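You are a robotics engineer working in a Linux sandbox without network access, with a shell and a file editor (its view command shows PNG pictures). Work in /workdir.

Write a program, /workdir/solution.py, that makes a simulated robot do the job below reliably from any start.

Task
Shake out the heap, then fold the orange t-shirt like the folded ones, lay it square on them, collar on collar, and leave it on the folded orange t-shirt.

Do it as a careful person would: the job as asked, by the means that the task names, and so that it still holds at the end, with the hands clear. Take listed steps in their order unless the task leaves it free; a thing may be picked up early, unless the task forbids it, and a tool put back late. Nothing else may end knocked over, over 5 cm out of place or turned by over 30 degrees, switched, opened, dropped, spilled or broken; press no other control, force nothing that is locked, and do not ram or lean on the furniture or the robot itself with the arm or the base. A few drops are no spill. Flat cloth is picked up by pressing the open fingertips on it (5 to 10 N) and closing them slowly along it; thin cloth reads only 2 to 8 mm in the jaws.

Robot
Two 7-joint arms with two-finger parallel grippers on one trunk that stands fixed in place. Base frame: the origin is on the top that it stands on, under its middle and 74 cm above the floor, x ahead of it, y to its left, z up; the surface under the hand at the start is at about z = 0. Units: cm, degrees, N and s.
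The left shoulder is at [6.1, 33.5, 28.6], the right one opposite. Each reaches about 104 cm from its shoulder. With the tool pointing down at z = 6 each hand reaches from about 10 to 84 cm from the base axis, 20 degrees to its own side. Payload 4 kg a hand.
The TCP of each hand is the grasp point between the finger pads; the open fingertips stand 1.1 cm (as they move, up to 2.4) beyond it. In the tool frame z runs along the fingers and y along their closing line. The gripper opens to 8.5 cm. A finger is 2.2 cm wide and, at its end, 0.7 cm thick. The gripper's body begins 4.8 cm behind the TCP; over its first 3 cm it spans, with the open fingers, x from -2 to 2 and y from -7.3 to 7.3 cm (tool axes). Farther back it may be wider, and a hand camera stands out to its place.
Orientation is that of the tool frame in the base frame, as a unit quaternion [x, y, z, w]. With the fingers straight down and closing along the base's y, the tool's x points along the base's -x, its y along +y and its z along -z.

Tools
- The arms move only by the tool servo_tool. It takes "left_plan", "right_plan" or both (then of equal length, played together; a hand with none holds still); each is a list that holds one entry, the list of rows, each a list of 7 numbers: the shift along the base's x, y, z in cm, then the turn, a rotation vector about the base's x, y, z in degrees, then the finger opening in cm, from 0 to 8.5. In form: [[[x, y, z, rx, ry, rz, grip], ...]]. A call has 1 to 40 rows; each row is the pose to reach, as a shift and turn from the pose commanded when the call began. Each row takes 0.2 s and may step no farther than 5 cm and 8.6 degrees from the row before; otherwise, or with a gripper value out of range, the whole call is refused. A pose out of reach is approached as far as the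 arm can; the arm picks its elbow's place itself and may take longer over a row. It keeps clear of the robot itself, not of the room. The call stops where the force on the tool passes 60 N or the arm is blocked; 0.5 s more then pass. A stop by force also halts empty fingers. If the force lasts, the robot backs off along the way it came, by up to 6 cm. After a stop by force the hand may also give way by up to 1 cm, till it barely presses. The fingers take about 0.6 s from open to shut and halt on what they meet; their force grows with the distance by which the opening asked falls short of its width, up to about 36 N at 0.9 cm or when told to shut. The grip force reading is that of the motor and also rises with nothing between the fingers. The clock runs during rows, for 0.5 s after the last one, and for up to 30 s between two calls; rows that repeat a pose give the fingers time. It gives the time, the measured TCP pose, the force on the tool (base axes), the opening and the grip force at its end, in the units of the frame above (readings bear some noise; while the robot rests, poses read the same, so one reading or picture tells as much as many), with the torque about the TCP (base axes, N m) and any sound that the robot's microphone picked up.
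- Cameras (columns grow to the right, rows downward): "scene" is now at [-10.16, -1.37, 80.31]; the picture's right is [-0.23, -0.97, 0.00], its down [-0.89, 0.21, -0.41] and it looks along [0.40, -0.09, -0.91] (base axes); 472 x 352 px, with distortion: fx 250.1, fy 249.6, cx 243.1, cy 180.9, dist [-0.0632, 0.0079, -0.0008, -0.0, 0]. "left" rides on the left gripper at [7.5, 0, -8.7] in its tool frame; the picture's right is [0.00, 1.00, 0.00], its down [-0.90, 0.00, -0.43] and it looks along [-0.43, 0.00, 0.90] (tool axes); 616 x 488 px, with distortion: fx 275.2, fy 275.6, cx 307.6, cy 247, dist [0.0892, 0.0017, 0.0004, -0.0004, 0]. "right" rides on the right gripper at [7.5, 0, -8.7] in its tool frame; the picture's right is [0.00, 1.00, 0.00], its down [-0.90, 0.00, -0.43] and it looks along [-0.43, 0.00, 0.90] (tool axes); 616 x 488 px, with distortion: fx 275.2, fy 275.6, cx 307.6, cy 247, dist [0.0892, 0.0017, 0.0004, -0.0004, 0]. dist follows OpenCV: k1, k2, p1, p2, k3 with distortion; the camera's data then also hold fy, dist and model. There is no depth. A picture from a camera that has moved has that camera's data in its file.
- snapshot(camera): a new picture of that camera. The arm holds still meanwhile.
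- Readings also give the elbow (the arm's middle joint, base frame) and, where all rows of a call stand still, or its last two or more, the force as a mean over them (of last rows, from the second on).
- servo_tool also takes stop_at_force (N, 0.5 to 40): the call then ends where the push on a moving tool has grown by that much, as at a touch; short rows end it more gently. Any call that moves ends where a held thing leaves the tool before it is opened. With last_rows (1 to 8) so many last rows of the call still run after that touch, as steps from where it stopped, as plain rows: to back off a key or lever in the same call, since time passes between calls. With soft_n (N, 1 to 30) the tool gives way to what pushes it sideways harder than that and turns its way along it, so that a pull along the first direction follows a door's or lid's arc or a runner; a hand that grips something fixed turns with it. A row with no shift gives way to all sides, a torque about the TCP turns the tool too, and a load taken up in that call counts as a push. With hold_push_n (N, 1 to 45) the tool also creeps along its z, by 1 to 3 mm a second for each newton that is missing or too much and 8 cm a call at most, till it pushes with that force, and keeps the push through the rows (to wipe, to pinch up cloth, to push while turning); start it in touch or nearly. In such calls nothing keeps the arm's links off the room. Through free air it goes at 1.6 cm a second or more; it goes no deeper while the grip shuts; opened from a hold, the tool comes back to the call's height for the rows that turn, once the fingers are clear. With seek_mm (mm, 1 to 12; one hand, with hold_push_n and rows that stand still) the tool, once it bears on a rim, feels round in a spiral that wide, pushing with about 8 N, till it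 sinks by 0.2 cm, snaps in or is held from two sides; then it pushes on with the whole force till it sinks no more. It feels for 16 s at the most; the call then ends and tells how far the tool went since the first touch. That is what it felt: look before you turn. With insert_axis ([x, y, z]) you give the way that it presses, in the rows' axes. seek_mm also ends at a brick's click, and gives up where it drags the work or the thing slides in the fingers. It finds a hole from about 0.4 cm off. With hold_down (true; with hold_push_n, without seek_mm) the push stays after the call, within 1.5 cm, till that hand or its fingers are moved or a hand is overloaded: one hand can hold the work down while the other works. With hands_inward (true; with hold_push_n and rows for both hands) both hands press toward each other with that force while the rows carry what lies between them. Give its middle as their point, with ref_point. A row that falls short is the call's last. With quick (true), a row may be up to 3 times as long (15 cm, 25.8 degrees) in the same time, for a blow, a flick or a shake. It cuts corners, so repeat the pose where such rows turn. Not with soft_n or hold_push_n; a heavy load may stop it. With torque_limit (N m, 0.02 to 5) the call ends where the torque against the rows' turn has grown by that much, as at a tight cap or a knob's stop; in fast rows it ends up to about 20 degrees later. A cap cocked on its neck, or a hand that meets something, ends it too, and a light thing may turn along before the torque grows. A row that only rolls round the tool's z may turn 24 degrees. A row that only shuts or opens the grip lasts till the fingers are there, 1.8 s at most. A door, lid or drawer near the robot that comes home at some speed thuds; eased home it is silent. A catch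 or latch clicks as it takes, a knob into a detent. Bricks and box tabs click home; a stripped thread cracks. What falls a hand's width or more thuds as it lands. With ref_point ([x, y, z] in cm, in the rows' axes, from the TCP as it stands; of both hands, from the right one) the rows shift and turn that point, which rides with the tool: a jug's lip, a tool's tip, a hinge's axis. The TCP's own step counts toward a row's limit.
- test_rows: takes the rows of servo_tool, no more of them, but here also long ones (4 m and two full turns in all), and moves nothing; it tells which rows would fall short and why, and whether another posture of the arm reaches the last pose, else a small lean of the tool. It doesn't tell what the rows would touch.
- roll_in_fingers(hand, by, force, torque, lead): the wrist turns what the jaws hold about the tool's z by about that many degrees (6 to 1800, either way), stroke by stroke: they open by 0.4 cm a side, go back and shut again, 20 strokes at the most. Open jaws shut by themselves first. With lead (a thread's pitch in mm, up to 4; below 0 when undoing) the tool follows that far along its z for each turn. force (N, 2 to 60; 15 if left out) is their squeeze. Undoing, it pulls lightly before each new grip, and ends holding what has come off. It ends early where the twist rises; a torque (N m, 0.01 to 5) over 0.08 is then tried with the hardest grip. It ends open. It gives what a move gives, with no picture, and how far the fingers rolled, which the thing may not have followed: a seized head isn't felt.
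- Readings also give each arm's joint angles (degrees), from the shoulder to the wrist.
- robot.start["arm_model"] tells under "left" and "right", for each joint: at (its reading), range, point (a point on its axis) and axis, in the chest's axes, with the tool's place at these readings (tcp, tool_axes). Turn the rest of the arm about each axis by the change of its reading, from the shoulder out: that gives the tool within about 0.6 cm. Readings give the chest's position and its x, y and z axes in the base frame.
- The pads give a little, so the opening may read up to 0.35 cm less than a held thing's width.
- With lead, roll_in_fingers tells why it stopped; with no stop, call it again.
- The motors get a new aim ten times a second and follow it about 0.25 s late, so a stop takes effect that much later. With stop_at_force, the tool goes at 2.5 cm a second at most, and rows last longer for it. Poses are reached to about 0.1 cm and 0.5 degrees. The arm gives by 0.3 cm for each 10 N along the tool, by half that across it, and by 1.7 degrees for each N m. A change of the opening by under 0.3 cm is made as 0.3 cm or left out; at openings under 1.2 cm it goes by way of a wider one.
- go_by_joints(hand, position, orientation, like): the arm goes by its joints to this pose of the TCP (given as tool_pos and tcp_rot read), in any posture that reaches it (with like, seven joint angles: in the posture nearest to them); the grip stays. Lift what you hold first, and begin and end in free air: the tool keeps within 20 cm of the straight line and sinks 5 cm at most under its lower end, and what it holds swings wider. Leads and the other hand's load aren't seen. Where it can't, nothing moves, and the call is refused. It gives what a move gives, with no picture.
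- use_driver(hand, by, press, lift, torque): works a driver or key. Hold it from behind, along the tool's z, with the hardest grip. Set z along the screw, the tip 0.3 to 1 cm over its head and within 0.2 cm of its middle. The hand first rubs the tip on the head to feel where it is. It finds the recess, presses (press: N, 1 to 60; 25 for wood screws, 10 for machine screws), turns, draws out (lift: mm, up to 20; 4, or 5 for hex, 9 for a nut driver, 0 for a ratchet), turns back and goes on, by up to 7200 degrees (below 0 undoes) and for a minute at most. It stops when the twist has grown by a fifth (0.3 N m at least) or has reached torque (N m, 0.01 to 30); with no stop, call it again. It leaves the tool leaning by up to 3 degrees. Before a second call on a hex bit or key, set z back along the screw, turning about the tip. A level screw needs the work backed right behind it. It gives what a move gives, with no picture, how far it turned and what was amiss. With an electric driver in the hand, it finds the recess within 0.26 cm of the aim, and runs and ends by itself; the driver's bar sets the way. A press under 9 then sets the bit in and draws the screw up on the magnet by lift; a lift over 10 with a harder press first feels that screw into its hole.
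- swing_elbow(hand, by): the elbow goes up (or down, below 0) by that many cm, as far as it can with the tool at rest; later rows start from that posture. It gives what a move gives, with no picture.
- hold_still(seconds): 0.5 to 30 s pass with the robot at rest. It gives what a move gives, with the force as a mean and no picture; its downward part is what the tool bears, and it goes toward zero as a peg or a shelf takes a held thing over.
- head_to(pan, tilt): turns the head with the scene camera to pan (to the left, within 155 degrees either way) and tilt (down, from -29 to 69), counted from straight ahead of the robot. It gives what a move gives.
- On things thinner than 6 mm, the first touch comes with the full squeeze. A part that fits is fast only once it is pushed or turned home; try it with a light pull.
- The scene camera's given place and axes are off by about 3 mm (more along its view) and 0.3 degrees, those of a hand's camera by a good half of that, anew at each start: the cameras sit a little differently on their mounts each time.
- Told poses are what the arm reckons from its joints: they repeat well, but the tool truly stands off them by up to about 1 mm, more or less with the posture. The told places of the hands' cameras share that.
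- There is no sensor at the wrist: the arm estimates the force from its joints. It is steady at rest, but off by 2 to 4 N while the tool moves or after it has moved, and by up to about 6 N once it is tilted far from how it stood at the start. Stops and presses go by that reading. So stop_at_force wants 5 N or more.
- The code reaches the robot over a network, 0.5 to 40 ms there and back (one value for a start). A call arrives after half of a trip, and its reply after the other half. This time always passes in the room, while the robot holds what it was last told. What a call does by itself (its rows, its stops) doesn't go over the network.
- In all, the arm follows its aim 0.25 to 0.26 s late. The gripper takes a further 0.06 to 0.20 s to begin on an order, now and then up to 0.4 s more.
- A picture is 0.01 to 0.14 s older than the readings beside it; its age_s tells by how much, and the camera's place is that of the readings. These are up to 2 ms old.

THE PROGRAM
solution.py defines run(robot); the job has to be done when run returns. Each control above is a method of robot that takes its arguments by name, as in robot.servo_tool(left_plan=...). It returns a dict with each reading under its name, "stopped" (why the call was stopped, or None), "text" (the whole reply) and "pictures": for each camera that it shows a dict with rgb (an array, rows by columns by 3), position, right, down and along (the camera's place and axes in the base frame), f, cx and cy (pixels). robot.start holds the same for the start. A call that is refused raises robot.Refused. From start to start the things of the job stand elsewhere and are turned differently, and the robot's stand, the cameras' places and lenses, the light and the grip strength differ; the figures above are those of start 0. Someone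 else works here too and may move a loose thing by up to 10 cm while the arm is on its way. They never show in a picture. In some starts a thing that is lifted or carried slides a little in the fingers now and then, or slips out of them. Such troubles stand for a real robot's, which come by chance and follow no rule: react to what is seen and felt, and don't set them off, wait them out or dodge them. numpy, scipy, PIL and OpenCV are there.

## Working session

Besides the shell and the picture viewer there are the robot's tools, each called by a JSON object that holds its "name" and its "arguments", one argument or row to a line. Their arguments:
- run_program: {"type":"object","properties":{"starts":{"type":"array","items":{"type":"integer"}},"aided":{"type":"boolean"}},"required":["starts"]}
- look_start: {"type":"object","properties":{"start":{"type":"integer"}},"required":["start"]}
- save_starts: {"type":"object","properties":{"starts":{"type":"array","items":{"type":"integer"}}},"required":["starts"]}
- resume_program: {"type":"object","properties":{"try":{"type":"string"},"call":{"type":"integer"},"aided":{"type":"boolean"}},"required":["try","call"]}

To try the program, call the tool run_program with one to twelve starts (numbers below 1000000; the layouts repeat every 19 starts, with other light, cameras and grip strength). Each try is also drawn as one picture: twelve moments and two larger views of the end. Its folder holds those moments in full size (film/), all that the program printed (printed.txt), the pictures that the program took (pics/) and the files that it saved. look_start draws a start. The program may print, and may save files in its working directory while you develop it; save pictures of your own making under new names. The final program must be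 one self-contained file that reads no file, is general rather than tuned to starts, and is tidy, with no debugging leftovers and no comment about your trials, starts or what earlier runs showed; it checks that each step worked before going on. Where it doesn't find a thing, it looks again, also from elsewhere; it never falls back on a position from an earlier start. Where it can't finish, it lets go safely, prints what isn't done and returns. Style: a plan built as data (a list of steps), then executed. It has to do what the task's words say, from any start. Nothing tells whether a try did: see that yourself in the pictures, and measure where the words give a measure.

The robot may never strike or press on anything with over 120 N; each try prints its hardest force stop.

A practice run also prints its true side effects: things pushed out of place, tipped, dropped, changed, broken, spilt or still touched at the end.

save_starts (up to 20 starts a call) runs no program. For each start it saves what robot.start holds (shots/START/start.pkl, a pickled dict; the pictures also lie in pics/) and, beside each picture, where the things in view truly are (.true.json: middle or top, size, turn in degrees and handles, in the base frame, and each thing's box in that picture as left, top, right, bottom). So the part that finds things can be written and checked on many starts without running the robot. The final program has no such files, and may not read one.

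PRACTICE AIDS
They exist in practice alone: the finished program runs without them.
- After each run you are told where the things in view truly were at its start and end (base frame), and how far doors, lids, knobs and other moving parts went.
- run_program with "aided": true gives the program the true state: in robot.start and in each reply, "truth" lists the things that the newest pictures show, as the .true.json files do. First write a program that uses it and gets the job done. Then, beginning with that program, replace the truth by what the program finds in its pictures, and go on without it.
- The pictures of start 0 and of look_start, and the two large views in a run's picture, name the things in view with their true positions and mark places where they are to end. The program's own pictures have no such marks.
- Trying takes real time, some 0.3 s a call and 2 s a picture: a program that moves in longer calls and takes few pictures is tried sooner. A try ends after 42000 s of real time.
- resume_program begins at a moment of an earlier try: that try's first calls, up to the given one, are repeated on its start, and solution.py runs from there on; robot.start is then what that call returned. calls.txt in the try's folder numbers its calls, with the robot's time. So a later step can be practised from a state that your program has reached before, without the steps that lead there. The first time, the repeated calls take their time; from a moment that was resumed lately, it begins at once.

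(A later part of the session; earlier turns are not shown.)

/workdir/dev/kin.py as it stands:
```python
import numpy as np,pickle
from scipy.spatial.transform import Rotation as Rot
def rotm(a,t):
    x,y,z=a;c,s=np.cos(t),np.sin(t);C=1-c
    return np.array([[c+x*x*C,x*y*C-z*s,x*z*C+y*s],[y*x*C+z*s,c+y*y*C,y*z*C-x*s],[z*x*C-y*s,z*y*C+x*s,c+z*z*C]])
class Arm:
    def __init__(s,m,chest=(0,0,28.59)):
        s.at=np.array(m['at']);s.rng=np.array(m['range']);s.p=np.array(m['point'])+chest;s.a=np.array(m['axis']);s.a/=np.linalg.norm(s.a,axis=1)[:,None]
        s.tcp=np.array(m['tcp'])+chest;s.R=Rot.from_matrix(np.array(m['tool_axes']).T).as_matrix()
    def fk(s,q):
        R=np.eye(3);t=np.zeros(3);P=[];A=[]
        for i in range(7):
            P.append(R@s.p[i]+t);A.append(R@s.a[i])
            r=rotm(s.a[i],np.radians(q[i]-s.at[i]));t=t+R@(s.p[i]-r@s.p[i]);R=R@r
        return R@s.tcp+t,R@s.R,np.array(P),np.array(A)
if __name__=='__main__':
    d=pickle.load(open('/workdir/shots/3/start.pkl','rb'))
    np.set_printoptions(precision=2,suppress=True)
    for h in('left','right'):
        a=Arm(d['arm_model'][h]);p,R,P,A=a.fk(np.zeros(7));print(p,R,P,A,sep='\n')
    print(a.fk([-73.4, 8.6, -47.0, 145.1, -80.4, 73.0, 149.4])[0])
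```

```bash
cd /workdir; cat dev/k1.py dev/go.py dev/two.sh dev/show.sh dev/meas.py; ls; ls tries 2>/dev/null
```

```text
"""kinematics only: python3 dev/k1.py STARTS : clearance between the arms and joint extremes in each step"""
import sys;sys.path.insert(0,'/workdir/dev')
from sim import *
import sol
sol.Arms.log=lambda *a:None;sol.note=lambda *a:None
class K(Sim):
    def picture(s,c):return dict(s.d0['pictures'][c])
    def cover(s):return 0
    def play(s,traj,grips,dur):
        for i in range(1,len(dur)+1):
            for h in traj:
                s.q[h]=np.array(traj[h][i]);s.P[h],s.R[h]=s.arm[h].fk(s.q[h])[:2]
                if grips:s.g[h]=max(.4,grips[h][i-1])
            A={h:s.links(h)+s.caps(h)[4:] for h in HANDS};pts=lambda k:(np.vstack([np.linspace(a,b,9) for a,b,r in k]),np.repeat([r for a,b,r in k],9))
            (a,ra),(b,rb)=pts(A['left']),pts(A['right']);d=(np.linalg.norm(a[:,None]-b[None],axis=2)-ra[:,None]-rb[None]).min()
            s.rec.append((d,dur[i-1] if grips else 0,*abs(s.q['left']),*abs(s.q['right'])))
        s.t+=sum(dur)+.5
    def wait(s,t):s.t+=t
def go(k,only=None):
    s=K(k,heap=False);s.rec=[];j=sol.Job(s);a=j.arms
    sol.match=lambda p,pat,guess,*x,**kw:(guess,1.)
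    j.pile=sol.Frame(s.pile+[0,0,3.7]-s.pax*-.85,s.pay,-s.pax)
    for h in HANDS:a.unwind(h,a.overhead(h,np.array([44,48.0*sol.SIDE[h],0]),55))
    a.carry(j.pair(*sol.SHOW,64,1.2));j.hold={'left':np.array([33,4.]),'right':np.array([-34,4.])}
    if hasattr(j,'refind_pile'):j.refind_pile=lambda *x:None
    if hasattr(j,'stripe_ends'):j.stripe_ends=lambda h,place:sol.level(j.shirt.at(*place))
    out=f'{k:2d}'
    for n in('lay_open','take_middle','lay_doubled','take_side','lay_on_pile'):
        s.rec=[];s.notes=[]
        try:getattr(j,n)()
        except sol.Setback as e:out+=' FAIL'
        r=np.array(s.rec);m=r.max(0)
        if not only or n in only:out+=f' |{n[-5:]} c{r[:,0].min():4.1f} t{m[1]:.1f} q3 {m[4]:3.0f},{m[11]:3.0f} q7 {m[8]:3.0f},{m[15]:3.0f}'+(' S'+s.notes[0][:60] if s.notes else '')
    print(out,flush=True)
if __name__=='__main__':
    for k in eval(sys.argv[1]):go(k,sys.argv[2:])
"""python3 dev/go.py START SEED [heap file]: run dev/sol.py on the local stand-in"""
import sys,os,shutil;sys.path.insert(0,'/workdir/dev')
from sim import *
import sol
st,seed=int(sys.argv[1]),int(sys.argv[2]);kw=eval('dict('+(sys.argv[3] if len(sys.argv)>3 else '')+')');slip=kw.pop('slip',None)
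out=f'/tmp/go{st}_{seed}';shutil.rmtree(out,True);os.makedirs(out)
s=Sim(st,seed,out=out,**kw);s.slip=slip
try:sol.run(s)
finally:
    print(f'RESULT {s.score()} t {s.t:.0f} active {s.active:.0f}',*[n[:150] for n in s.notes],sep='\n')
    s.sheet(out+'/sheet.png',cols=8,extra=[s.topview(2400)[100:420]],n=32);im=cv2.imread(out+'/sheet.png');cv2.imwrite(out+'/sheet.png',cv2.resize(im,None,fx=.7,fy=.7,interpolation=cv2.INTER_AREA))
#!/bin/bash
# two.sh "8 0" "4 1": run two local tries at once
i=0; for a in "$@"; do i=$((i+1)); timeout 550 python3 /workdir/dev/go.py $a > /tmp/o$i.txt 2>&1 & done; wait
for k in $(seq $i); do echo "--- $k"; grep -v '^   [lr] \|snap\| rows $\| rows  $\|^TEST\|^push' /tmp/o$k.txt | cut -c1-170 | tail -${N:-60}; done
#!/bin/bash
# show.sh RUN : compact log
awk '/^   [lr] /{sub(/ q\[.*/,""); printf " |%s",$0; next} /snap scene/ && last ~ /snap/ {next} {printf "\n%s",$0; last=$0}' /workdir/runs/$1/printed.txt | sed 's/   / /g; s/, /,/g; s/array//g' | cut -c1-${W:-175}; echo
"""python3 dev/meas.py RUN... : top views of the pile before and after, in the pile's frame, with the extents"""
import sys,glob,re,json;sys.path.insert(0,'/workdir/dev')
import cam,sol,mont,numpy as np,cv2
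S=9
def truth(k):
    tr=[]
    for c in('scene','left','right'):tr+=json.load(open(f'/workdir/shots/{k%19}/pics/000_{c}.true.json'))['things']
    return [t for t in tr if t['name'].startswith('folded') and t['centre'][2]>2][0]
def view(f,fr,z):
    p=cam.load(f);a=np.arange(24,-24,-1/S);b=np.arange(21,-21,-1/S);B,A=np.meshgrid(b,a)
    return sol.colours(p,fr[0]+A[...,None]*fr[1]+B[...,None]*fr[2]+[0,0,z])
def box(im,a0,a1,b0,b1,col):cv2.rectangle(im,(int((21-b1)*S),int((24-a1)*S)),(int((21-b0)*S),int((24-a0)*S)),col,1)
def extent(rgb):
    r,g,b=np.moveaxis(rgb,-1,0);m=sol.is_orange(rgb);wood=np.median((r/(b+1))[~m&(r>90)]);white=(r/(b+1)<1+(wood-1)*.35)&(r>110)
    m=cv2.morphologyEx((m|white&(cv2.dilate(m.astype(np.uint8),np.ones((3*S,3*S)))>0)).astype(np.uint8),cv2.MORPH_OPEN,np.ones((7,7)))
    n,l=cv2.connectedComponents(m);m=l==np.bincount(l[l>0]).argmax();i,j=np.where(m);a,b=24-i/S,21-j/S
    far=[a[abs(b-k)<1].max(initial=-99) for k in(11,0,-11)];lf=[b[abs(a-k)<1].max(initial=-99) for k in(-10,2,14)];rt=[b[abs(a-k)<1].min(initial=99) for k in(-10,2,14)]
    return m,f'along {a.min():.1f}..{a.max():.1f} across {b.min():.1f}..{b.max():.1f} | far {np.round(far,1)} left {np.round(lf,1)} right {np.round(rt,1)}'
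ims=[]
for run in sys.argv[1:]:
    k=int(run.split('start')[1]);t=truth(k);y=np.radians(t['yaw']-90);fr=(np.r_[t['centre'][:2],0],np.array([np.cos(y),np.sin(y),0]),np.array([-np.sin(y),np.cos(y),0]))
    fs=[f for f in sorted(glob.glob(f'/workdir/runs/{run}/pics/*.png')) if 'scene' not in f and '/000_' not in f]
    im=view(fs[-1],fr,4.7);m,txt=extent(im);print(run,txt);im=im.astype(np.uint8)[...,::-1].copy()
    if len(sys.argv)<4:
        b=view(fs[0],fr,3.3);print('  before',extent(b)[1]);b=b.astype(np.uint8)[...,::-1].copy();box(b,-18.6,18.6,-14.3,14.3,(255,0,0));ims.append(b)
    box(im,-18.6,18.6,-14.3,14.3,(255,0,0));box(im,-21.1,21.1,-16.8,16.8,(0,0,0));cv2.putText(im,run,(3,12),0,.45,(0,0,0),1);ims.append(im)
mont.mont(ims,min(4,len(ims)),42*S,48*S)
print(t)
dev
pics
runs
shots
solution.py
start0
```

```bash
cd /workdir; cat dev/sim.py; ls runs; W=200 dev/show.sh 011_start4 | head -150
```

```text
"""local stand-in for the robot and the cloth"""
import sys,os,pickle,json,time,numpy as np,cv2
sys.path.insert(0,'/workdir/dev')
from scipy.spatial.transform import Rotation as Rot,Slerp
from kin import Arm
from fake import ik
from cloth import *
import cam
HANDS=('left','right')
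def tipz(g):return float(np.interp(g,[0,2,4,6,8.5],[2.4,2.33,2.14,1.8,1.1]))
def un(v):return v/np.linalg.norm(v)
def texture():
    s=8;T=np.zeros((2,72*s,80*s,3),np.uint8);T[:]=(238,112,38)
    r=lambda v:int((22-v)*s)
    for k in(1,):
        for a,b in((-17,-22),(-28,-33.5)):T[k,r(a):r(b)]=(205,205,205)
    t=np.zeros((30,190),np.uint8);cv2.putText(t,'SITE CREW',(2,26),0,1.1,255,4);t=cv2.resize(t,(int(20.5*s),4*s))
    T[1,r(2):r(2)+4*s,int(29.75*s):int(29.75*s)+t.shape[1]][t>127]=(75,50,45)
    for d in(7.5,9.5):cv2.ellipse(T[1],(40*s,r(19)),(int(d*s),int((d+1)*s)),0,0,180,(200,88,28),2)
    return T
TEX=texture()
def tube(a,b,r,n=10,k=6):
    d=un(b-a);e=un(np.cross(d,[.3,.5,.81]));f=np.cross(d,e);t=np.arange(n)*2*np.pi/n;ring=np.outer(np.cos(t),e)+np.outer(np.sin(t),f)
    L=[(a-d*r,0.01),(a-d*r*.7,.7*r)]+[(a+(b-a)*i/k,r) for i in range(k+1)]+[(b+d*r*.7,.7*r),(b+d*r,.01)]
    V=np.vstack([c+ring*q for c,q in L]);T=[]
    for i in range(len(L)-1):
        for j in range(n):p,q=i*n+j,i*n+(j+1)%n;T+=[(p,q,p+n),(q,q+n,p+n)]
    return V,np.array(T,np.int64)
def normals(V,T):
    N=np.zeros_like(V);n=np.cross(V[T[:,1]]-V[T[:,0]],V[T[:,2]]-V[T[:,0]])
    for k in range(3):np.add.at(N,T[:,k],n)
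    return N/(np.linalg.norm(N,axis=1)[:,None]+1e-9)
class Refused(Exception):pass
class Sim:
    Refused=Refused
    def __init__(s,start=0,seed=0,out=None,heap=True,first=(35,2),**kw):
        s.first=first
        s.rs=np.random.RandomState(seed);s.dropped={};s.e0={};s.out=out;s.no=start%19
        d=pickle.load(open(f'/workdir/shots/{s.no}/start.pkl','rb'));s.d0=d
        tr=json.load(open(f'/workdir/shots/{s.no}/pics/000_scene.true.json'))['things']
        for c in HANDS:tr+=json.load(open(f'/workdir/shots/{s.no}/pics/000_{c}.true.json'))['things']
        f=[t for t in tr if t['name'].startswith('folded') and t['centre'][2]>2][0]
        s.pile=np.array(f['centre'][:2]+[0.]);s.pyaw=np.radians(f['yaw']-90)
        hp=[t for t in tr if 'work' in t['name']];s.heap0=np.array(hp[0]['centre']) if hp else s.pile+[0,63,0]
        s.arm={h:Arm(d['arm_model'][h]) for h in HANDS};s.q={h:np.array(d['arm_model'][h]['at']) for h in HANDS}
        s.P={};s.R={}
        for h in HANDS:s.P[h],s.R[h]=s.arm[h].fk(s.q[h])[:2]
        s.g={h:8.5 for h in HANDS};s.gc=dict(s.g);s.held={h:None for h in HANDS};s.pan,s.tilt=d['head pan, tilt'];s.t=0;s.active=0;s.film=[];s.tf=0;s.npic=0;s.calls=0;s.notes=[];s.layers=9
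        s.c=Cloth(**kw)
        a=s.pyaw*.4;s.tax=np.array([np.cos(a),np.sin(a),0]);s.tay=np.array([-np.sin(a),np.cos(a),0])
        s.tc=s.pile+s.tax*(24-40)+s.tay*(np.linalg.norm((s.heap0-s.pile)[:2])+15-67.5)
        s.boxes();s.asleep=0
        if heap=='odd':s.make_heap()
        elif heap:s.real_heap()
        s.start=s.read();s.start['pictures']={c:s.picture(c) for c in('scene','left','right')};s.start['arm_model']=d['arm_model']
    def boxes(s):
        s.pax=np.array([np.cos(s.pyaw),np.sin(s.pyaw),0]);s.pay=np.array([-s.pax[1],s.pax[0],0])
        s.c.BX=p4([s.tc+[0,0,-3],[40,67.5,3],s.tax,s.pile+s.pax*1.2+[0,0,1],[16.2,13.2,2.2],s.pax])
    def make_heap(s):
        c=s.c;k=s.rs.randint(4);fn=f'/tmp/heap{k}.npy'
        if not os.path.exists(fn):
            rs=np.random.RandomState(k);i=c.near(*[(0,-12),(3,-16),(-4,-8),(8,-20)][k]);c.x[:,:3]=np.c_[c.U-c.U[i],60+rs.rand(c.n)*.1];c.w[i]=0;BX=c.BX;c.BX=p4([[0,0,-3],[99,99,3],[1,0,0]]);dm=c.damp;c.damp=4
            for _ in range(200):c.step()
            c.tv[i,2]=-40
            for _ in range(120):c.step()
            c.w[i]=1
            for _ in range(80):c.step()
            c.BX=BX;c.damp=dm;np.save(fn,c.x)
        x=np.load(fn);x[:,:2]-=x[:,:2].mean(0);x[:,:3]=Rot.from_euler('z',s.rs.uniform(0,6.28)).apply(x[:,:3]);x[:,:2]+=s.heap0[:2];c.x[:]=x;c.v[:]=0;s.asleep=99
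    def real_heap(s):
        c=s.c;k=s.rs.randint(2);fn=f'/tmp/rheap{k}_{s.first[0]}.npy';j=c.near(*s.first)
        if not os.path.exists(fn):
            s.make_heap();BX=c.BX;c.BX=p4([[0,0,-3],[299,299,3],[1,0,0]]);dm=c.damp;c.damp=4;m=c.x[:,:2].mean(0)
            d=un(c.x[j,:2]-m);c.w[j]=0
            for goal,n in((np.r_[c.x[j,:2],14],60),(np.r_[m+d*22,6],80),(np.r_[m+d*25,.4],40)):
                if n==60:
                    for _ in range(150):
                        r=c.x[:,:2]-m;l=np.linalg.norm(r,axis=1);o=(l>10.5);c.v[o,:2]=-r[o]/l[o,None]*25;c.step()
                c.tv[j,:3]=(goal-c.x[j,:3])/(n*.01)
                for _ in range(n):c.step()
            c.w[j]=1
            for _ in range(60):c.step()
            c.BX=BX;c.damp=dm;np.save(fn,c.x)
        x=np.load(fn);x[:,:2]-=x[:,:2].mean(0);x[:,:3]=Rot.from_euler('z',np.arctan2(.5,-.85)-np.arctan2(x[j,1],x[j,0])+s.rs.uniform(-.3,.3)).apply(x[:,:3]);x[:,:2]+=s.heap0[:2]+[6,-3];c.x[:]=x;c.v[:]=0;s.asleep=99
    # ---- physics
    def caps(s,h):
        p,R,g=s.P[h],s.R[h],s.g[h];L=lambda x,y,z:p+R@[x,y,z];t=tipz(g)
        o=[(L(x,k*(g/2+.45),t-.5),L(x,k*(g/2+.7),-4),.5) for k in(1,-1) for x in(-.6,.6)]
        o+=[(L(0,k*(g/2+1),-4),L(0,k*3,-9),1.6) for k in(1,-1)]
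        return o+[(L(0,0,-9),L(0,0,-27),4.2),(L(7.5,-3,-10),L(7.5,3,-10),1.5)]
    def links(s,h):
        P=s.arm[h].fk(s.q[h])[2];b=P[0].copy();b[2]=2
        return[(b,P[1],4.6),(P[1],P[3],4.6),(P[3],P[5],4.0)]
    def floor_at(s,p):
        d=p-s.pile-s.pax*1.2
        if abs(d@s.pax)<16.8 and abs(d@s.pay)<13.8:return 3.7
        return 0.
    def grip(s,h,dt):
        c=s.c;g0=s.g[h];H=s.held[h];R=s.R[h];p=s.P[h]
        lo=0 if H is None else .25
        g=g0+np.clip(max(s.gc[h],lo)-g0,-14*dt,14*dt);s.g[h]=g
        if g>g0+1e-9 and H is not None and g>1.0:c.w[H['i']]=1;s.held[h]=H=None
        if g<g0-1e-9 and H is None and s.t>s.dropped.get(h,-9)+2 and s.gc[h]<2.6 and g0>.5:
            q=(c.x[:,:3]-p)@R;t=tipz(g0);tip=p+R[:,2]*t;low=tip[2]-abs(R[2,1])*g0/2;press=low<s.floor_at(tip)+1.0
            m=(abs(q[:,0])<1.35)&(abs(q[:,1])<g0/2+.4)&(q[:,2]>-3)&(q[:,2]<(t+1.8 if press else t))&(c.w>0)
            if m.any():
                H=s.held[h]={'i':np.where(m)[0],'q':q[m],'g':g0,'press':press and q[m][:,2].min()>t-2.5};c.w[m]=0
                s.notes.append(f"{s.t:.1f} {h} grips {m.sum()} at "+str(sorted({tuple((np.round(u/4)*4).astype(int).tolist()) for u in c.U[m]})))
        if H is not None:
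            q=H['q'].copy();k=max(g,.9)/H['g'] if H['g']>.9 else 1
            if H['press']:q[:,2]+=tipz(g)-tipz(H['g'])-np.maximum(0,H['g']/2-abs(q[:,1]))*np.sqrt(max(0,1-k*k))*.9
            q[:,1]*=k;c.tv[H['i'],:3]=(q@R.T+p-c.x[H['i'],:3])/dt
    def tick(s,dt=.01):
        c=s.c;s.t+=dt
        for h in HANDS:s.grip(h,dt)
        near=any(s.held[h] is not None or np.abs(c.x[:,:3]-s.P[h]).max(1).min()<7 for h in HANDS)
        s.asleep=0 if near or (s.asleep<30 and np.abs(c.v).max()>12) else s.asleep+1
        if s.asleep<30:
            CP=[]
            for h in HANDS:
                k=s.caps(h)
                if s.held[h] is not None or s.P[h][2]<s.floor_at(s.P[h])+3.5:k=k[4:]
                CP+=[(a,b,(r+.35,0,0)) for a,b,r in k+s.lk[h]]
            CP+=[((-1,0,0),(-14,0,80),(3,0,0))]
            c.CP=p4(np.array(CP).reshape(-1,3));c.step(dt);s.active+=dt
        if s.out and s.t>=s.tf and s.asleep<30:s.tf=s.t+s.every;s.film.append(s.view())
    every=1.0
    def play(s,traj,grips,dur):
        """traj[h]: joints at row ends"""
        s.lk={h:s.links(h) for h in HANDS};T=np.r_[0,np.cumsum(dur)];F={};t=np.arange(0,T[-1]+.5,.01);stop=None
        for h in traj:
            k=[s.arm[h].fk(q)[:2] for q in traj[h]];ts=np.clip(t[:,None]-np.linspace(.15,.35,5),0,T[-1])
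            P=np.array([a for a,_ in k]);Q=Rot.from_matrix([b for _,b in k]);tt=ts.mean(1).clip(0,T[-1])
            F[h]=(np.stack([np.interp(ts,T,P[:,j]).mean(1) for j in range(3)],1),Slerp(T,Q)(tt).as_matrix(),np.stack([np.interp(tt,T,np.array(traj[h])[:,j]) for j in range(7)],1))
        for i,ti in enumerate(t):
            for h in traj:
                s.P[h],s.R[h],s.q[h]=F[h][0][i].copy(),F[h][1][i],F[h][2][i]
                tip=s.P[h]+s.R[h][:,2]*tipz(s.g[h]);pen=s.floor_at(tip)-tip[2]+abs(s.R[h][2,1])*s.g[h]/2
                if pen>1.2 and not any('deep' in n for n in s.notes[-2:]):s.notes.append(f'{s.t:.1f} {h} too deep {pen:.1f}')
                if grips and ti>.12:s.gc[h]=grips[h][min(len(dur)-1,np.searchsorted(T,ti-.12)-1)]
            if i%10==0:s.lk={h:s.links(h) for h in HANDS};s.clash()
            s.tick()
            if all(s.held[h] is not None for h in HANDS) and i%5==0:
                a,b=(s.held[h]['i'] for h in HANDS);c=s.c
                e=(np.linalg.norm(c.x[a,None,:3]-c.x[None,b,:3],axis=2)-np.linalg.norm(c.U[a,None]-c.U[None,b],axis=2)).max()
                key=(id(a),id(b));s.e0.setdefault(key,(e,a,b))
                if e>max(3.5,s.e0[key][0]+2.5):h=HANDS[s.rs.randint(2)];s.drop(h);stop=f'stopped in row 1 ({h} hand): the held thing left the tool';s.notes.append(f'{s.t:.1f} torn out of {h}')
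            if s.slip and s.t>s.slip[0]:
                hs=[h for h in HANDS if s.held[h] is not None and s.P[h][2]>12]
                if hs:s.slip.pop(0);s.drop(hs[0]);stop=f'stopped in row 1 ({hs[0]} hand): the held thing left the tool';s.notes.append(f'{s.t:.1f} slipped')
            if stop:
                for _ in range(50):s.tick()
                break
        return stop
    slip=None
    def drop(s,h):s.dropped[h]=s.t;s.c.w[s.held[h]['i']]=1;s.held[h]=None
    def clash(s):
        A={h:s.lk[h]+s.caps(h)[4:] for h in HANDS};pts=lambda k:(np.vstack([np.linspace(a,b,9) for a,b,r in k]),np.repeat([r for a,b,r in k],9))
        (a,ra),(b,rb)=pts(A['left']),pts(A['right']);d=(np.linalg.norm(a[:,None]-b[None],axis=2)-ra[:,None]-rb[None]).min()
        if d<1 and not any('clash' in n for n in s.notes[-2:]):s.notes.append(f'{s.t:.1f} arms clash {d:.1f}')
        for h in HANDS:
            a,r=pts(A[h][1:]);z=(a[:,2]-r).min()
            if z<0 and not any('table' in n for n in s.notes[-2:]):s.notes.append(f'{s.t:.1f} {h} hits table {z:.1f}')
    # ---- interface
    def read(s,stop=None,text=''):
        o={'time_s':round(s.t,1),'stopped':stop,'text':text,'head pan, tilt':[s.pan,s.tilt],'pictures':{},'chest position':[0,0,28.59],'chest axes':np.eye(3).tolist()}
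        for h in HANDS:
            tip=s.P[h]+s.R[h][:,2]*tipz(s.g[h]);pen=s.floor_at(tip)+.3-tip[2]
            o.update({h+'_tool_pos':s.P[h].round(2).tolist(),h+'_tcp_rot':Rot.from_matrix(s.R[h]).as_quat().round(4).tolist(),h+'_contact_force':[0,0,round(max(0,pen)*20,1)],h+'_finger_gap':round(float(s.g[h]),2),h+'_joint angles':s.q[h].round(1).tolist(),h+'_elbow':s.arm[h].fk(s.q[h])[2][3].round(1).tolist()})
        c=s.c;at=lambda *u:c.x[c.near(*u),:3].round(1).tolist()
        o['truth']=[{'name':'orange work t-shirt','own_corners':[at(24,-47),at(-24,-47),at(-36.9,2.9),at(36.9,2.9)],'neck':at(0,16),'lies_open':s.cover()},{'name':'folded orange t-shirt','centre':[*s.pile[:2],2.9],'yaw':90+np.degrees(s.pyaw)}]
        return o
    def rows(s,kw,check=True):
        traj={};grips={};short={}
        for h in HANDS:
            if kw.get(h+'_plan') is None:continue
            rows=np.array(kw[h+'_plan'][0],float);k=3 if kw.get('quick') else 1
            if check:
                r=np.vstack([np.zeros(7),rows]);Q=Rot.from_rotvec(r[:,3:6],degrees=True)
                if len(rows)>40 or np.linalg.norm(np.diff(r[:,:3],axis=0),axis=1).max()>5*k+1e-6 or np.degrees((Q[1:]*Q[:-1].inv()).magnitude()).max()>8.6*k+1e-6 or rows[:,6].min()<0 or rows[:,6].max()>8.5:raise Refused('bad rows')
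            q=s.q[h];traj[h]=[q];grips[h]=rows[:,6]
            for i,row in enumerate(rows):
                p=s.P[h]+row[:3];R=Rot.from_rotvec(row[3:6],degrees=True).as_matrix()@s.R[h];q,t,r=ik(s.arm[h],q,p,R);traj[h].append(q)
                e=np.linalg.norm(t-p)+Rot.from_matrix(R@r.T).magnitude()*10
                if e>.5:short.setdefault(h,[]).append((i+1,round(float(e),1),q.round().astype(int).tolist()))
        return traj,grips,short
    def servo_tool(s,**kw):
        traj,grips,short=s.rows(kw);n=len(next(iter(grips.values())));s.calls+=1
        for h in short:s.notes.append(f'{s.t:.1f} {h} short {max(short[h],key=lambda r:r[1])}')
        dur=np.max([np.abs(np.diff(traj[h],axis=0)).max(1)/70 for h in traj]+[np.full(n,.2)],axis=0)
        return s.read(s.play(traj,grips,dur))
    def test_rows(s,**kw):
        short=s.rows(kw,False)[2];o=s.read(text='every row is in reach' if not short else 'would fall short '+str(short))
        for h in short:o[h+' hand would fall short']=short[h]
        return o
    def go_by_joints(s,hand,position,orientation,like=None):
        q,t,r=ik(s.arm[hand],s.q[hand] if like is None else like,np.array(position),Rot.from_quat(orientation).as_matrix(),200)
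        if np.linalg.norm(t-position)>.5:raise Refused('out of reach')
        s.play({hand:list(np.linspace(s.q[hand],q,11))},None,np.full(10,max(.1,np.abs(q-s.q[hand]).max()/200)));return s.read()
    def wait(s,t):
        s.lk={h:s.links(h) for h in HANDS}
        for _ in range(int(t*100)):s.tick()
    def hold_still(s,seconds):s.wait(seconds);return s.read()
    def head_to(s,pan,tilt):
        if not(-29<=tilt<=69):raise Refused('tilt')
        s.pan,s.tilt=pan,tilt;s.wait(1.3);return s.read()
    def snapshot(s,camera):
        o={'pictures':{},'text':'','stopped':None,'truth':s.read()['truth']};p=o['pictures'][camera]=s.picture(camera);s.wait(.05)
        if s.out:
            s.npic+=1;n=f'{s.out}/{s.npic:03d}_{camera}';cam.save(n+'.png',p['rgb']);json.dump({k:np.asarray(v).tolist() for k,v in p.items() if k!='rgb'},open(n+'.json','w'))
        return o
    # ---- pictures
    def picture(s,c):
        p={k:v for k,v in s.d0['pictures'][c].items()};H,W=p['rgb'].shape[:2]
        if c=='scene':
            a,t=np.radians([s.pan,s.tilt]);al=np.array([np.cos(a)*np.cos(t),np.sin(a)*np.cos(t),-np.sin(t)]);r=np.array([np.sin(a),-np.cos(a),0]);d=np.cross(al,r)
            p.update(position=np.array([-16,0,87.5])+9*al-2.5*d,right=r,down=d,along=al)
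        else:R=s.R[c];p.update(position=s.P[c]+R@[7.5,0,-8.7],right=R[:,1].copy(),down=R@[-.9028,0,-.43],along=R@[-.43,0,.9028])
        q=dict(p);q['position']=p['position']+s.camoff.get(c,0)
        p['rgb']=s.render(q,W,H,c);return p
    camoff={}
    _rays={}
    def render(s,p,W,H,own=None,arms=True):
        key=(W,H,p['f'])
        if key not in s._rays:
            g=np.stack(np.meshgrid(np.arange(W),np.arange(H)),-1).reshape(-1,1,2).astype(float)
            s._rays[key]=cv2.undistortPoints(g,np.array([[p['f'],0,p['cx']],[0,p['fy'],p['cy']],[0,0,1]]),np.array(p['dist'],float))[:,0]
        xy=s._rays[key];D=xy[:,:1]*p['right']+xy[:,1:]*p['down']+p['along'];o=p['position'];t=np.where(D[:,2]<-1e-3,-o[2]/np.minimum(D[:,2],-1e-3),1e5)
        X=o+D*t[:,None]-s.tc;a,b=X@s.tax,X@s.tay;tab=(abs(a)<40)&(abs(b)<67.5)
        im=np.where(tab[:,None],np.array([214,184,140.])*(1+.04*np.sin(a*1.7+np.sin(b*.1)*3))[:,None],[128,124,118.]);Z=np.where(tab,1/t,1e-5);G=np.zeros((W*H,4));ID=np.zeros(W*H,np.int64)
        Lt=un(np.array([-.5,.3,.8]))
        def draw(V,T,U,id0):
            Q=p4(cam.project(p,V));z=(V-o)@p['along'];Q[:,2]=np.where((z>1)&(Q[:,0]>-9e3),1/np.maximum(z,1),-1);A=p4(U);N=normals(V,T);A[:,2]=abs(N@Lt)*.6+abs(((V-o)*N).sum(1))/np.linalg.norm(V-o,axis=1)*.4
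            raster(Q,A,T,len(T),W,H,Z,G,ID,id0)
        c=s.c;draw(c.x[:,:3],c.T,c.U,2)
        U=c.U.copy();U[:,0]=np.clip(U[:,0],-13.75,13.75);U[:,1]=np.maximum(U[:,1],-17.3);k=abs(c.U[:,0])>13.75;U[k,1]=np.minimum(U[k,1],15.4)
        for z,dy in((3.7,0),(2.8,0),(1.9,-.7),(.8,-.7)):draw(s.pile-np.outer(U[:,1]-.85,s.pax)+np.outer(U[:,0]+dy,s.pay)+[0,0,z],c.T,U,2)
        if arms:
            for h in HANDS:
                k=s.caps(h)
                for a,b,r in s.links(h)+[(s.P[h]-s.R[h][:,2]*18,s.P[h]-s.R[h][:,2]*31,4.3)]:V,T=tube(a,b,r);draw(V,T,V[:,:2],4)
                for a,b,r in k[:6]+[(k[6][0]-s.R[h][:,2]*2,k[6][0]-s.R[h][:,2]*8,3.6)]+([k[7]] if own!=h else []):V,T=tube(a,b,r);draw(V,T,V[:,:2],6)
        m=(ID==2)|(ID==3);im[m]=TEX[3-ID[m],np.clip((22-G[m,1])*8,0,575).astype(int),np.clip((G[m,0]+40)*8,0,639).astype(int)]
        im[(ID==4)|(ID==5)]=(222,214,210);im[ID>5]=(40,38,38);m=ID>0;im[m]*=(.55+.5*G[m,2])[:,None]
        im=im.reshape(H,W,3);Zd=(1/Z).reshape(H,W).clip(0,200).astype(np.float32);im*=(1-.3*np.clip((Zd-cv2.GaussianBlur(np.minimum(Zd,cv2.erode(Zd,np.ones((7,7)))+4),(0,0),2))/1.5,0,1)*(Zd<200))[...,None]
        return np.clip(cv2.GaussianBlur(im,(0,0),.7)+s.rs.randn(H,W,3)*2,0,255).astype(np.uint8)
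    def free(s,o,at,f,W,H,arms=True,up=(0,0,1)):
        o=np.array(o,float);al=un(at-o);r=un(np.cross(al,up))
        return s.render(dict(position=o,along=al,right=r,down=np.cross(al,r),f=f,fy=f,cx=W/2,cy=H/2,dist=[0]*5),W,H,arms=arms)
    eye=(150,70,90)
    def view(s):
        at=s.pile+[0,15,25];im=s.free(at+s.eye-[30,0,25],at,430,320,260);cv2.putText(im,f'{s.t:.1f}',(3,14),0,.5,(0,255,0),1);return im
    def topview(s,f=3000,arms=False):return s.free(s.pile+[0,0,400],s.pile+[0,0,0.],f,640,520,arms,s.pax)
    def cover(s):
        c=s.c
        def area(X):
            im=np.zeros((400,400),np.uint8);P=np.round((X-X.mean(0)+100)*2*16).astype(np.int32)
            for t in P[c.T]:cv2.fillConvexPoly(im,t,1,8,4)
            return im.sum()
        if not hasattr(s,'a0'):s.a0=area(c.U)
        return round(area(c.x[:,:2])/s.a0,2)
    def score(s):
        d=s.c.x[:,:3]-s.pile;a,b=d@s.pax,d@s.pay;n=s.c.near(0,16)
        return f'along {a.min():.1f}..{a.max():.1f} (+-18.2) across {b.min():.1f}..{b.max():.1f} (+-13.8) top {d[:,2].max():.1f} neck {a[n]:.1f},{b[n]:.1f},{d[n,2]:.1f}'
    def sheet(s,name='/workdir/pics/a.png',cols=6,extra=(),n=24):
        f=[s.film[i] for i in np.unique(np.linspace(0,len(s.film)-1,n).astype(int))] if s.film else []
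        while len(f)%cols:f.append(f[0]*0)
        rows=[np.hstack(f[i:i+cols]) for i in range(0,len(f),cols)]
        if len(extra):e=np.hstack(extra);rows.append(np.pad(e,((0,0),(0,max(0,320*cols-e.shape[1])),(0,0)))[:,:320*cols])
        cam.save(name,np.vstack(rows))
    def hang(s,pts):
        """put the shirt into both hands: pts[h]=(u,v)"""
        c=s.c;a,b=(np.array(pts[h],float) for h in HANDS);d=un(b-a);n=np.array([-d[1],d[0]]);n*=np.sign(((c.U-a)@n).mean());e=un(s.P['right']-s.P['left'])
        k=np.linalg.norm(s.P['right']-s.P['left'])/np.linalg.norm(b-a)
        c.x[:,:3]=s.P['left']+np.outer((c.U-a)@d*k,e)+np.outer((c.U-a)@n,[0,0,-1])+s.rs.randn(c.n,3)*.05;c.v[:]=0
        for h in HANDS:
            m=np.where(np.linalg.norm(c.U-pts[h],axis=1)<1.6)[0];c.w[m]=0;s.held[h]={'i':m,'q':(c.x[m,:3]-s.P[h])@s.R[h],'g':.5,'press':False};s.g[h]=.25;s.gc[h]=0
        s.asleep=0
    def place(s,h,p,R,like=(0,20,0,90,0,70,0)):
        s.q[h],s.P[h],s.R[h]=ik(s.arm[h],like,np.array(p,float),R.as_matrix(),300)
if __name__=='__main__':
    t=time.time();s=Sim(8);print(time.time()-t)
    import mont
    mont.mont([s.start['pictures'][c]['rgb'][...,::-1] for c in('scene','left','right')]+[s.d0['pictures'][c]['rgb'][...,::-1] for c in('scene','left','right')],3)
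002_start1
003_start0
004_start0
004_start3
004_start5
004_start8
005_start3
006_start3
007_start3
008_start4
008_start8
009_start4
009_start8
010_start4
010_start8
011_start14
011_start4

== find the pile
[13s sim 7.6] joints | l [38.6,45.9,45.1] F[0.9,-0.2,-2.2] gap 8.53 | r [37.1,6.3,28.7] F[-0.1,0.2,0.0] gap 8.53
[26s sim 14.8] joints | l [38.6,45.9,45.1] F[1.0,-0.3,-2.2] gap 8.53 | r [38.5,-46.0,45.1] F[1.9,-2.3,0.6] gap 8.53
[30s sim ] snap scene  T [[30.5,75.7,0.4],[30.6,64.9,0.2],[18.5,77.4,1.2],[36.5,71.6,0.1]] [23.2,56.5,0.4] 0.12
pile [42.53,8.92,3.7] -4.3 0.94
[35s sim 18.9] 6 rows | l [38.6,45.9,45.1] F[1.2,-0.1,-2.2] gap 8.53 | r [37.9,4.5,48.2] F[-1.8,-0.6,1.7] gap 8.53
[36s sim ] snap right  T [[30.5,75.7,0.4],[30.6,64.9,0.2],[18.5,77.4,1.2],[36.5,71.6,0.1]] [23.2,56.5,0.4] 0.12
pile [43.06,9.4,3.7] -3.6 0.93
== take the shirt by its edge
[40s sim ] snap left  T [[30.5,75.7,0.4],[30.6,64.9,0.2],[18.5,77.4,1.2],[36.5,71.6,0.1]] [23.2,56.5,0.4] 0.12
[41s sim ] snap right  T [[30.5,75.7,0.4],[30.6,64.9,0.2],[18.5,77.4,1.2],[36.5,71.6,0.1]] [23.2,56.5,0.4] 0.12
[47s sim 22.2] 6 rows | l [24.1,62.0,45.1] F[1.7,-0.8,-0.1] gap 8.53 | r [42.0,-42.2,42.0] F[-0.3,-1.3,0.9] gap 8.53
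[48s sim ] snap left  T [[30.5,75.7,0.4],[30.6,64.9,0.2],[18.5,77.4,1.2],[36.5,71.6,0.1]] [23.2,56.5,0.4] 0.12
edge [28.35,66.52,0.0] [18.3,75.6,0.0]
[53s sim 24.0] 2 rows | l [20.9,65.8,36.1] F[1.3,-0.8,-0.1] gap 8.53 | r [42.1,-42.0,42.0] F[-1.6,-0.8,2.6] gap 8.53
[54s sim ] snap left  T [[30.5,75.7,0.4],[30.6,64.9,0.2],[18.5,77.4,1.2],[36.5,71.6,0.1]] [23.2,56.5,0.4] 0.12
edge [28.42,66.07,0.0] [18.35,75.52,0.0]
[79s sim 26.2] 8 rows | l [18.4,75.6,2.5] F[0.3,-1.5,7.2] gap 4.6 | r [42.1,-42.0,42.0] F[-1.2,-0.5,1.6] gap 8.53
push {'left': 7.3}
[116s sim 27.3] 3 rows | l [18.4,75.6,2.8] F[0.7,-0.4,3.4] gap 0.63 | r [42.1,-42.0,42.0] F[-1.2,-0.5,1.7] gap 8.53
== take it by both sleeves
[323s sim 31.9] 20 rows | l [42.1,36.5,95.0] F[1.7,-0.4,-2.4] gap 0.4 | r [59.0,17.6,28.0] F[-0.8,-2.1,0.7] gap 8.53
[376s sim ] snap right  T [[43.8,34.7,16.3],[53.7,36.5,39.8],[43.0,36.5,97.1],[50.6,37.1,28.5]] [45.6,45.5,63.8] 0.07
tip [42.98,37.12,16.0]
[406s sim 34.1] 1 rows | l [42.0,36.5,95.0] F[0.5,-0.6,-1.1] gap 0.4 | r [59.0,17.5,22.0] F[1.0,-1.8,3.0] gap 8.53
[442s sim ] snap right  T [[43.7,33.3,16.3],[52.6,36.0,39.7],[43.0,36.5,97.1],[50.0,36.6,28.4]] [44.9,45.1,63.7] 0.07
tip [42.96,35.72,16.7]
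[480s sim 36.5] 2 rows | l [42.0,36.5,95.0] F[0.4,-0.4,-1.1] gap 0.4 | r [42.4,20.1,22.7] F[-1.0,-2.6,1.5] gap 8.53
[482s sim ] snap right  T [[44.4,33.3,16.4],[52.3,38.0,39.7],[43.0,36.5,97.1],[49.7,38.0,28.4]] [42.6,44.8,63.7] 0.07
tip [44.51,33.99,16.7]
tip [44.69,32.84,16.58]
[694s sim 44.2] 9 rows | l [42.0,36.5,95.0] F[0.7,-0.1,-0.8] gap 0.4 | r [44.7,33.2,17.9] F[-1.1,-1.5,1.8] gap 0.36
[803s sim 47.8] 14 rows | l [49.5,41.9,73.2] F[0.5,-1.2,0.0] gap 0.4 | r [49.5,-33.9,73.2] F[1.8,-0.4,3.2] gap 0.4
[805s sim ] snap scene  T [[50.9,-34.3,74.5],[51.8,-2.8,38.6],[51.4,42.7,73.9],[49.3,-7.7,26.8]] [51.2,26.4,42.3] 0.15
sag 6.35 75.0
fits [(0.88,[[33,7],[-20,-46]],-1),(0.88,[[34,6],[-21,-46]],-1),(0.83,[[35,6],[-20,-48]],1),(0.82,[[34,8],[-20,-48]],1),(0.77,[[-36,6],[21,-48]],1)]
hold {'left': ([32.75, 7.25]),'right': ([-20.25,-45.5 ])} 0.88
[971s sim 52.6] 20 rows | l [19.7,33.6,9.6] F[0.5,-0.7,0.8] gap 0.4 | r [19.2,-43.1,9.7] F[-2.5,-0.6,2.4] gap 0.36
[1229s sim 56.7] 11 rows | l [19.7,33.6,9.7] F[0.5,-0.8,0.6] gap 0.4 | r [48.0,-20.1,26.0] F[-1.6,-0.7,1.1] gap 4.47
[1234s sim ] snap right  T [[20.6,-43.9,0.8],[42.3,-10.9,3.0],[20.7,34.0,7.8],[43.5,-15.9,0.1]] [39.7,17.7,4.1] 0.49
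corner [42.5,-15.72,0.0] expected [48.0,-19.97,0.0] [0.92,-0.4,0.0]
[1357s sim 58.7] 7 rows | l [19.7,33.6,9.7] F[0.7,-0.9,0.5] gap 0.4 | r [42.4,-15.8,2.5] F[-3.2,-0.4,15.7] gap 4.6
push {'right': 14.6}
[1388s sim 59.4] 1 rows | l [19.7,33.6,9.7] F[0.6,-0.8,0.5] gap 0.4 | r [42.5,-15.8,2.6] F[-2.6,-0.7,10.7] gap 4.56
push {'right': 9.6}
[1461s sim 61.1] 3 rows | l [19.7,33.6,9.7] F[0.7,-1.0,0.5] gap 0.4 | r [42.4,-15.7,2.9] F[-4.6,0.0,7.8] gap 0.8
[1578s sim 64.7] 15 rows | l [49.4,31.6,73.3] F[0.0,-0.6,-0.4] gap 0.4 | r [49.4,-23.6,73.3] F[3.0,-1.2,1.9] gap 0.32
[1581s sim ] snap scene  T [[50.1,-28.1,25.4],[46.7,16.8,19.2],[51.5,31.8,74.2],[51.8,-24.0,71.6]] [57.1,4.2,55.3] 0.16
sag 6.02 54.25
[1636s sim 66.6] 3 rows | l [49.5,32.4,73.3] F[-0.5,-2.1,-0.7] gap 0.4 | r [49.5,-24.4,73.2] F[1.5,-0.9,0.7] gap 0.32
[1637s sim ] snap scene  T [[47.7,-28.3,25.4],[47.5,17.5,19.6],[51.5,32.7,74.2],[51.9,-24.9,71.5]] [57.5,4.2,56.4] 0.17
sag 5.12 56.03
[1670s sim 67.7] 3 rows | l [49.4,33.1,73.3] F[0.0,-1.2,-2.4] gap 0.4 | r [49.6,-25.0,73.2] F[-0.3,-2.5,3.1] gap 0.32
[1672s sim ] snap scene  T [[49.0,-28.2,25.3],[48.2,17.7,20.0],[51.4,33.4,74.2],[52.0,-25.4,71.5]] [57.1,4.3,57.2] 0.16
sag 3.98 57.28
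fits [(0.87,[[30,11],[-28,1]],1),(0.87,[[30,11],[-28,1]],-1),(0.87,[[32,8],[-26,2]],1),(0.87,[[32,8],[-26,2]],-1),(0.87,[[30,11],[-28,2]],1)]
hold {'left': ([30.25,11.  ]),'right': ([-28.  ,1.25])} 0.87
== shake it out
[1761s sim 71.1] 11 rows | l [49.5,33.1,73.3] F[0.3,-0.4,-2.0] gap 0.4 | r [49.5,-25.0,73.3] F[1.2,-0.8,3.0] gap 0.32
[1762s sim ] snap scene  T [[50.7,-28.6,25.4],[45.1,17.7,19.5],[51.5,33.4,74.1],[51.8,-25.5,71.5]] [52.4,4.3,56.1] 0.15
== lay it open
[1912s sim 77.1] 27 rows | l [22.7,80.3,6.9] F[0.8,0.0,-0.6] gap 0.36 | r [22.8,21.8,8.2] F[1.2,0.0,1.6] gap 0.32
== take it by its middle
[1964s sim 81.6] 17 rows | l [49.6,67.7,24.0] F[-0.4,-0.1,0.5] gap 4.56 | r [42.2,22.6,24.0] F[-0.5,-1.7,0.1] gap 4.51
[1966s sim ] snap scene  T [[66.7,19.7,1.6],[70.7,66.9,0.6],[21.3,81.7,3.1],[23.2,22.2,3.1]] [37.0,51.5,0.6] 0.68
[1967s sim ] snap left  T [[66.7,19.7,1.6],[70.7,66.9,0.6],[21.3,81.7,3.1],[23.2,22.2,3.1]] [37.0,51.5,0.6] 0.68
middle left [39.46,67.54,0.0] 0.87
[1968s sim ] snap right  T [[66.7,19.7,1.6],[70.7,66.9,0.6],[21.3,81.7,3.1],[23.2,22.2,3.1]] [37.0,51.5,0.6] 0.68
middle right [35.19,28.33,0.0] 0.61
[1990s sim 83.5] 6 rows | l [39.4,67.6,2.4] F[-0.4,-2.5,9.4] gap 4.6 | r [35.2,28.3,2.5] F[-1.4,-1.5,8.8] gap 4.56
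push {'left': 8.9,'right': 8.700000000000001}
[2087s sim 84.7] 3 rows | l [39.5,67.6,2.7] F[1.1,-1.7,4.5] gap 0.71 | r [35.2,28.3,2.8] F[-1.4,-1.0,4.9] gap 0.71
== lay it down doubled
[2408s sim 95.3] 36 rows | l [52.2,-5.6,8.0] F[1.0,0.0,-0.1] gap 0.23 | r [52.2,-45.9,4.4] F[-1.0,-0.5,0.4] gap 0.21
== take it along one side
[2463s sim 100.4] 13 rows | l [29.5,-12.5,42.2] F[1.5,0.2,-0.4] gap 8.53 | r [42.0,-42.0,42.0] F[0.2,-2.8,1.5] gap 8.53
[2466s sim ] snap scene  T [[24.6,-49.7,0.9],[31.3,-7.3,0.2],[26.5,-3.4,2.9],[32.0,-49.5,-0.8]] [18.1,-23.5,0.2] 0.44
[2467s sim ] snap left  T [[24.6,-49.7,0.9],[31.3,-7.3,0.2],[26.5,-3.4,2.9],[32.0,-49.5,-0.8]] [18.1,-23.5,0.2] 0.44
doubled [34.46,-25.1,0.3] [0.05,1.0,0.0] expected [34.2,-25.7,0.3] 0.69
TEST right hand would fall short: row 10 (row 10: the arm would meet the other arm; short by 7.3 cm and 5.0 degrees; no clear posture reaches the last pose from here; it does with the tool turned by [
[2481s sim 103.5] 10 rows | l [48.5,-12.0,14.1] F[-0.1,0.7,-0.2] gap 4.51 | r [28.4,-15.9,18.6] F[-0.8,-0.6,0.2] gap 4.51
not done: take it along one side a hand did not get to its place
```

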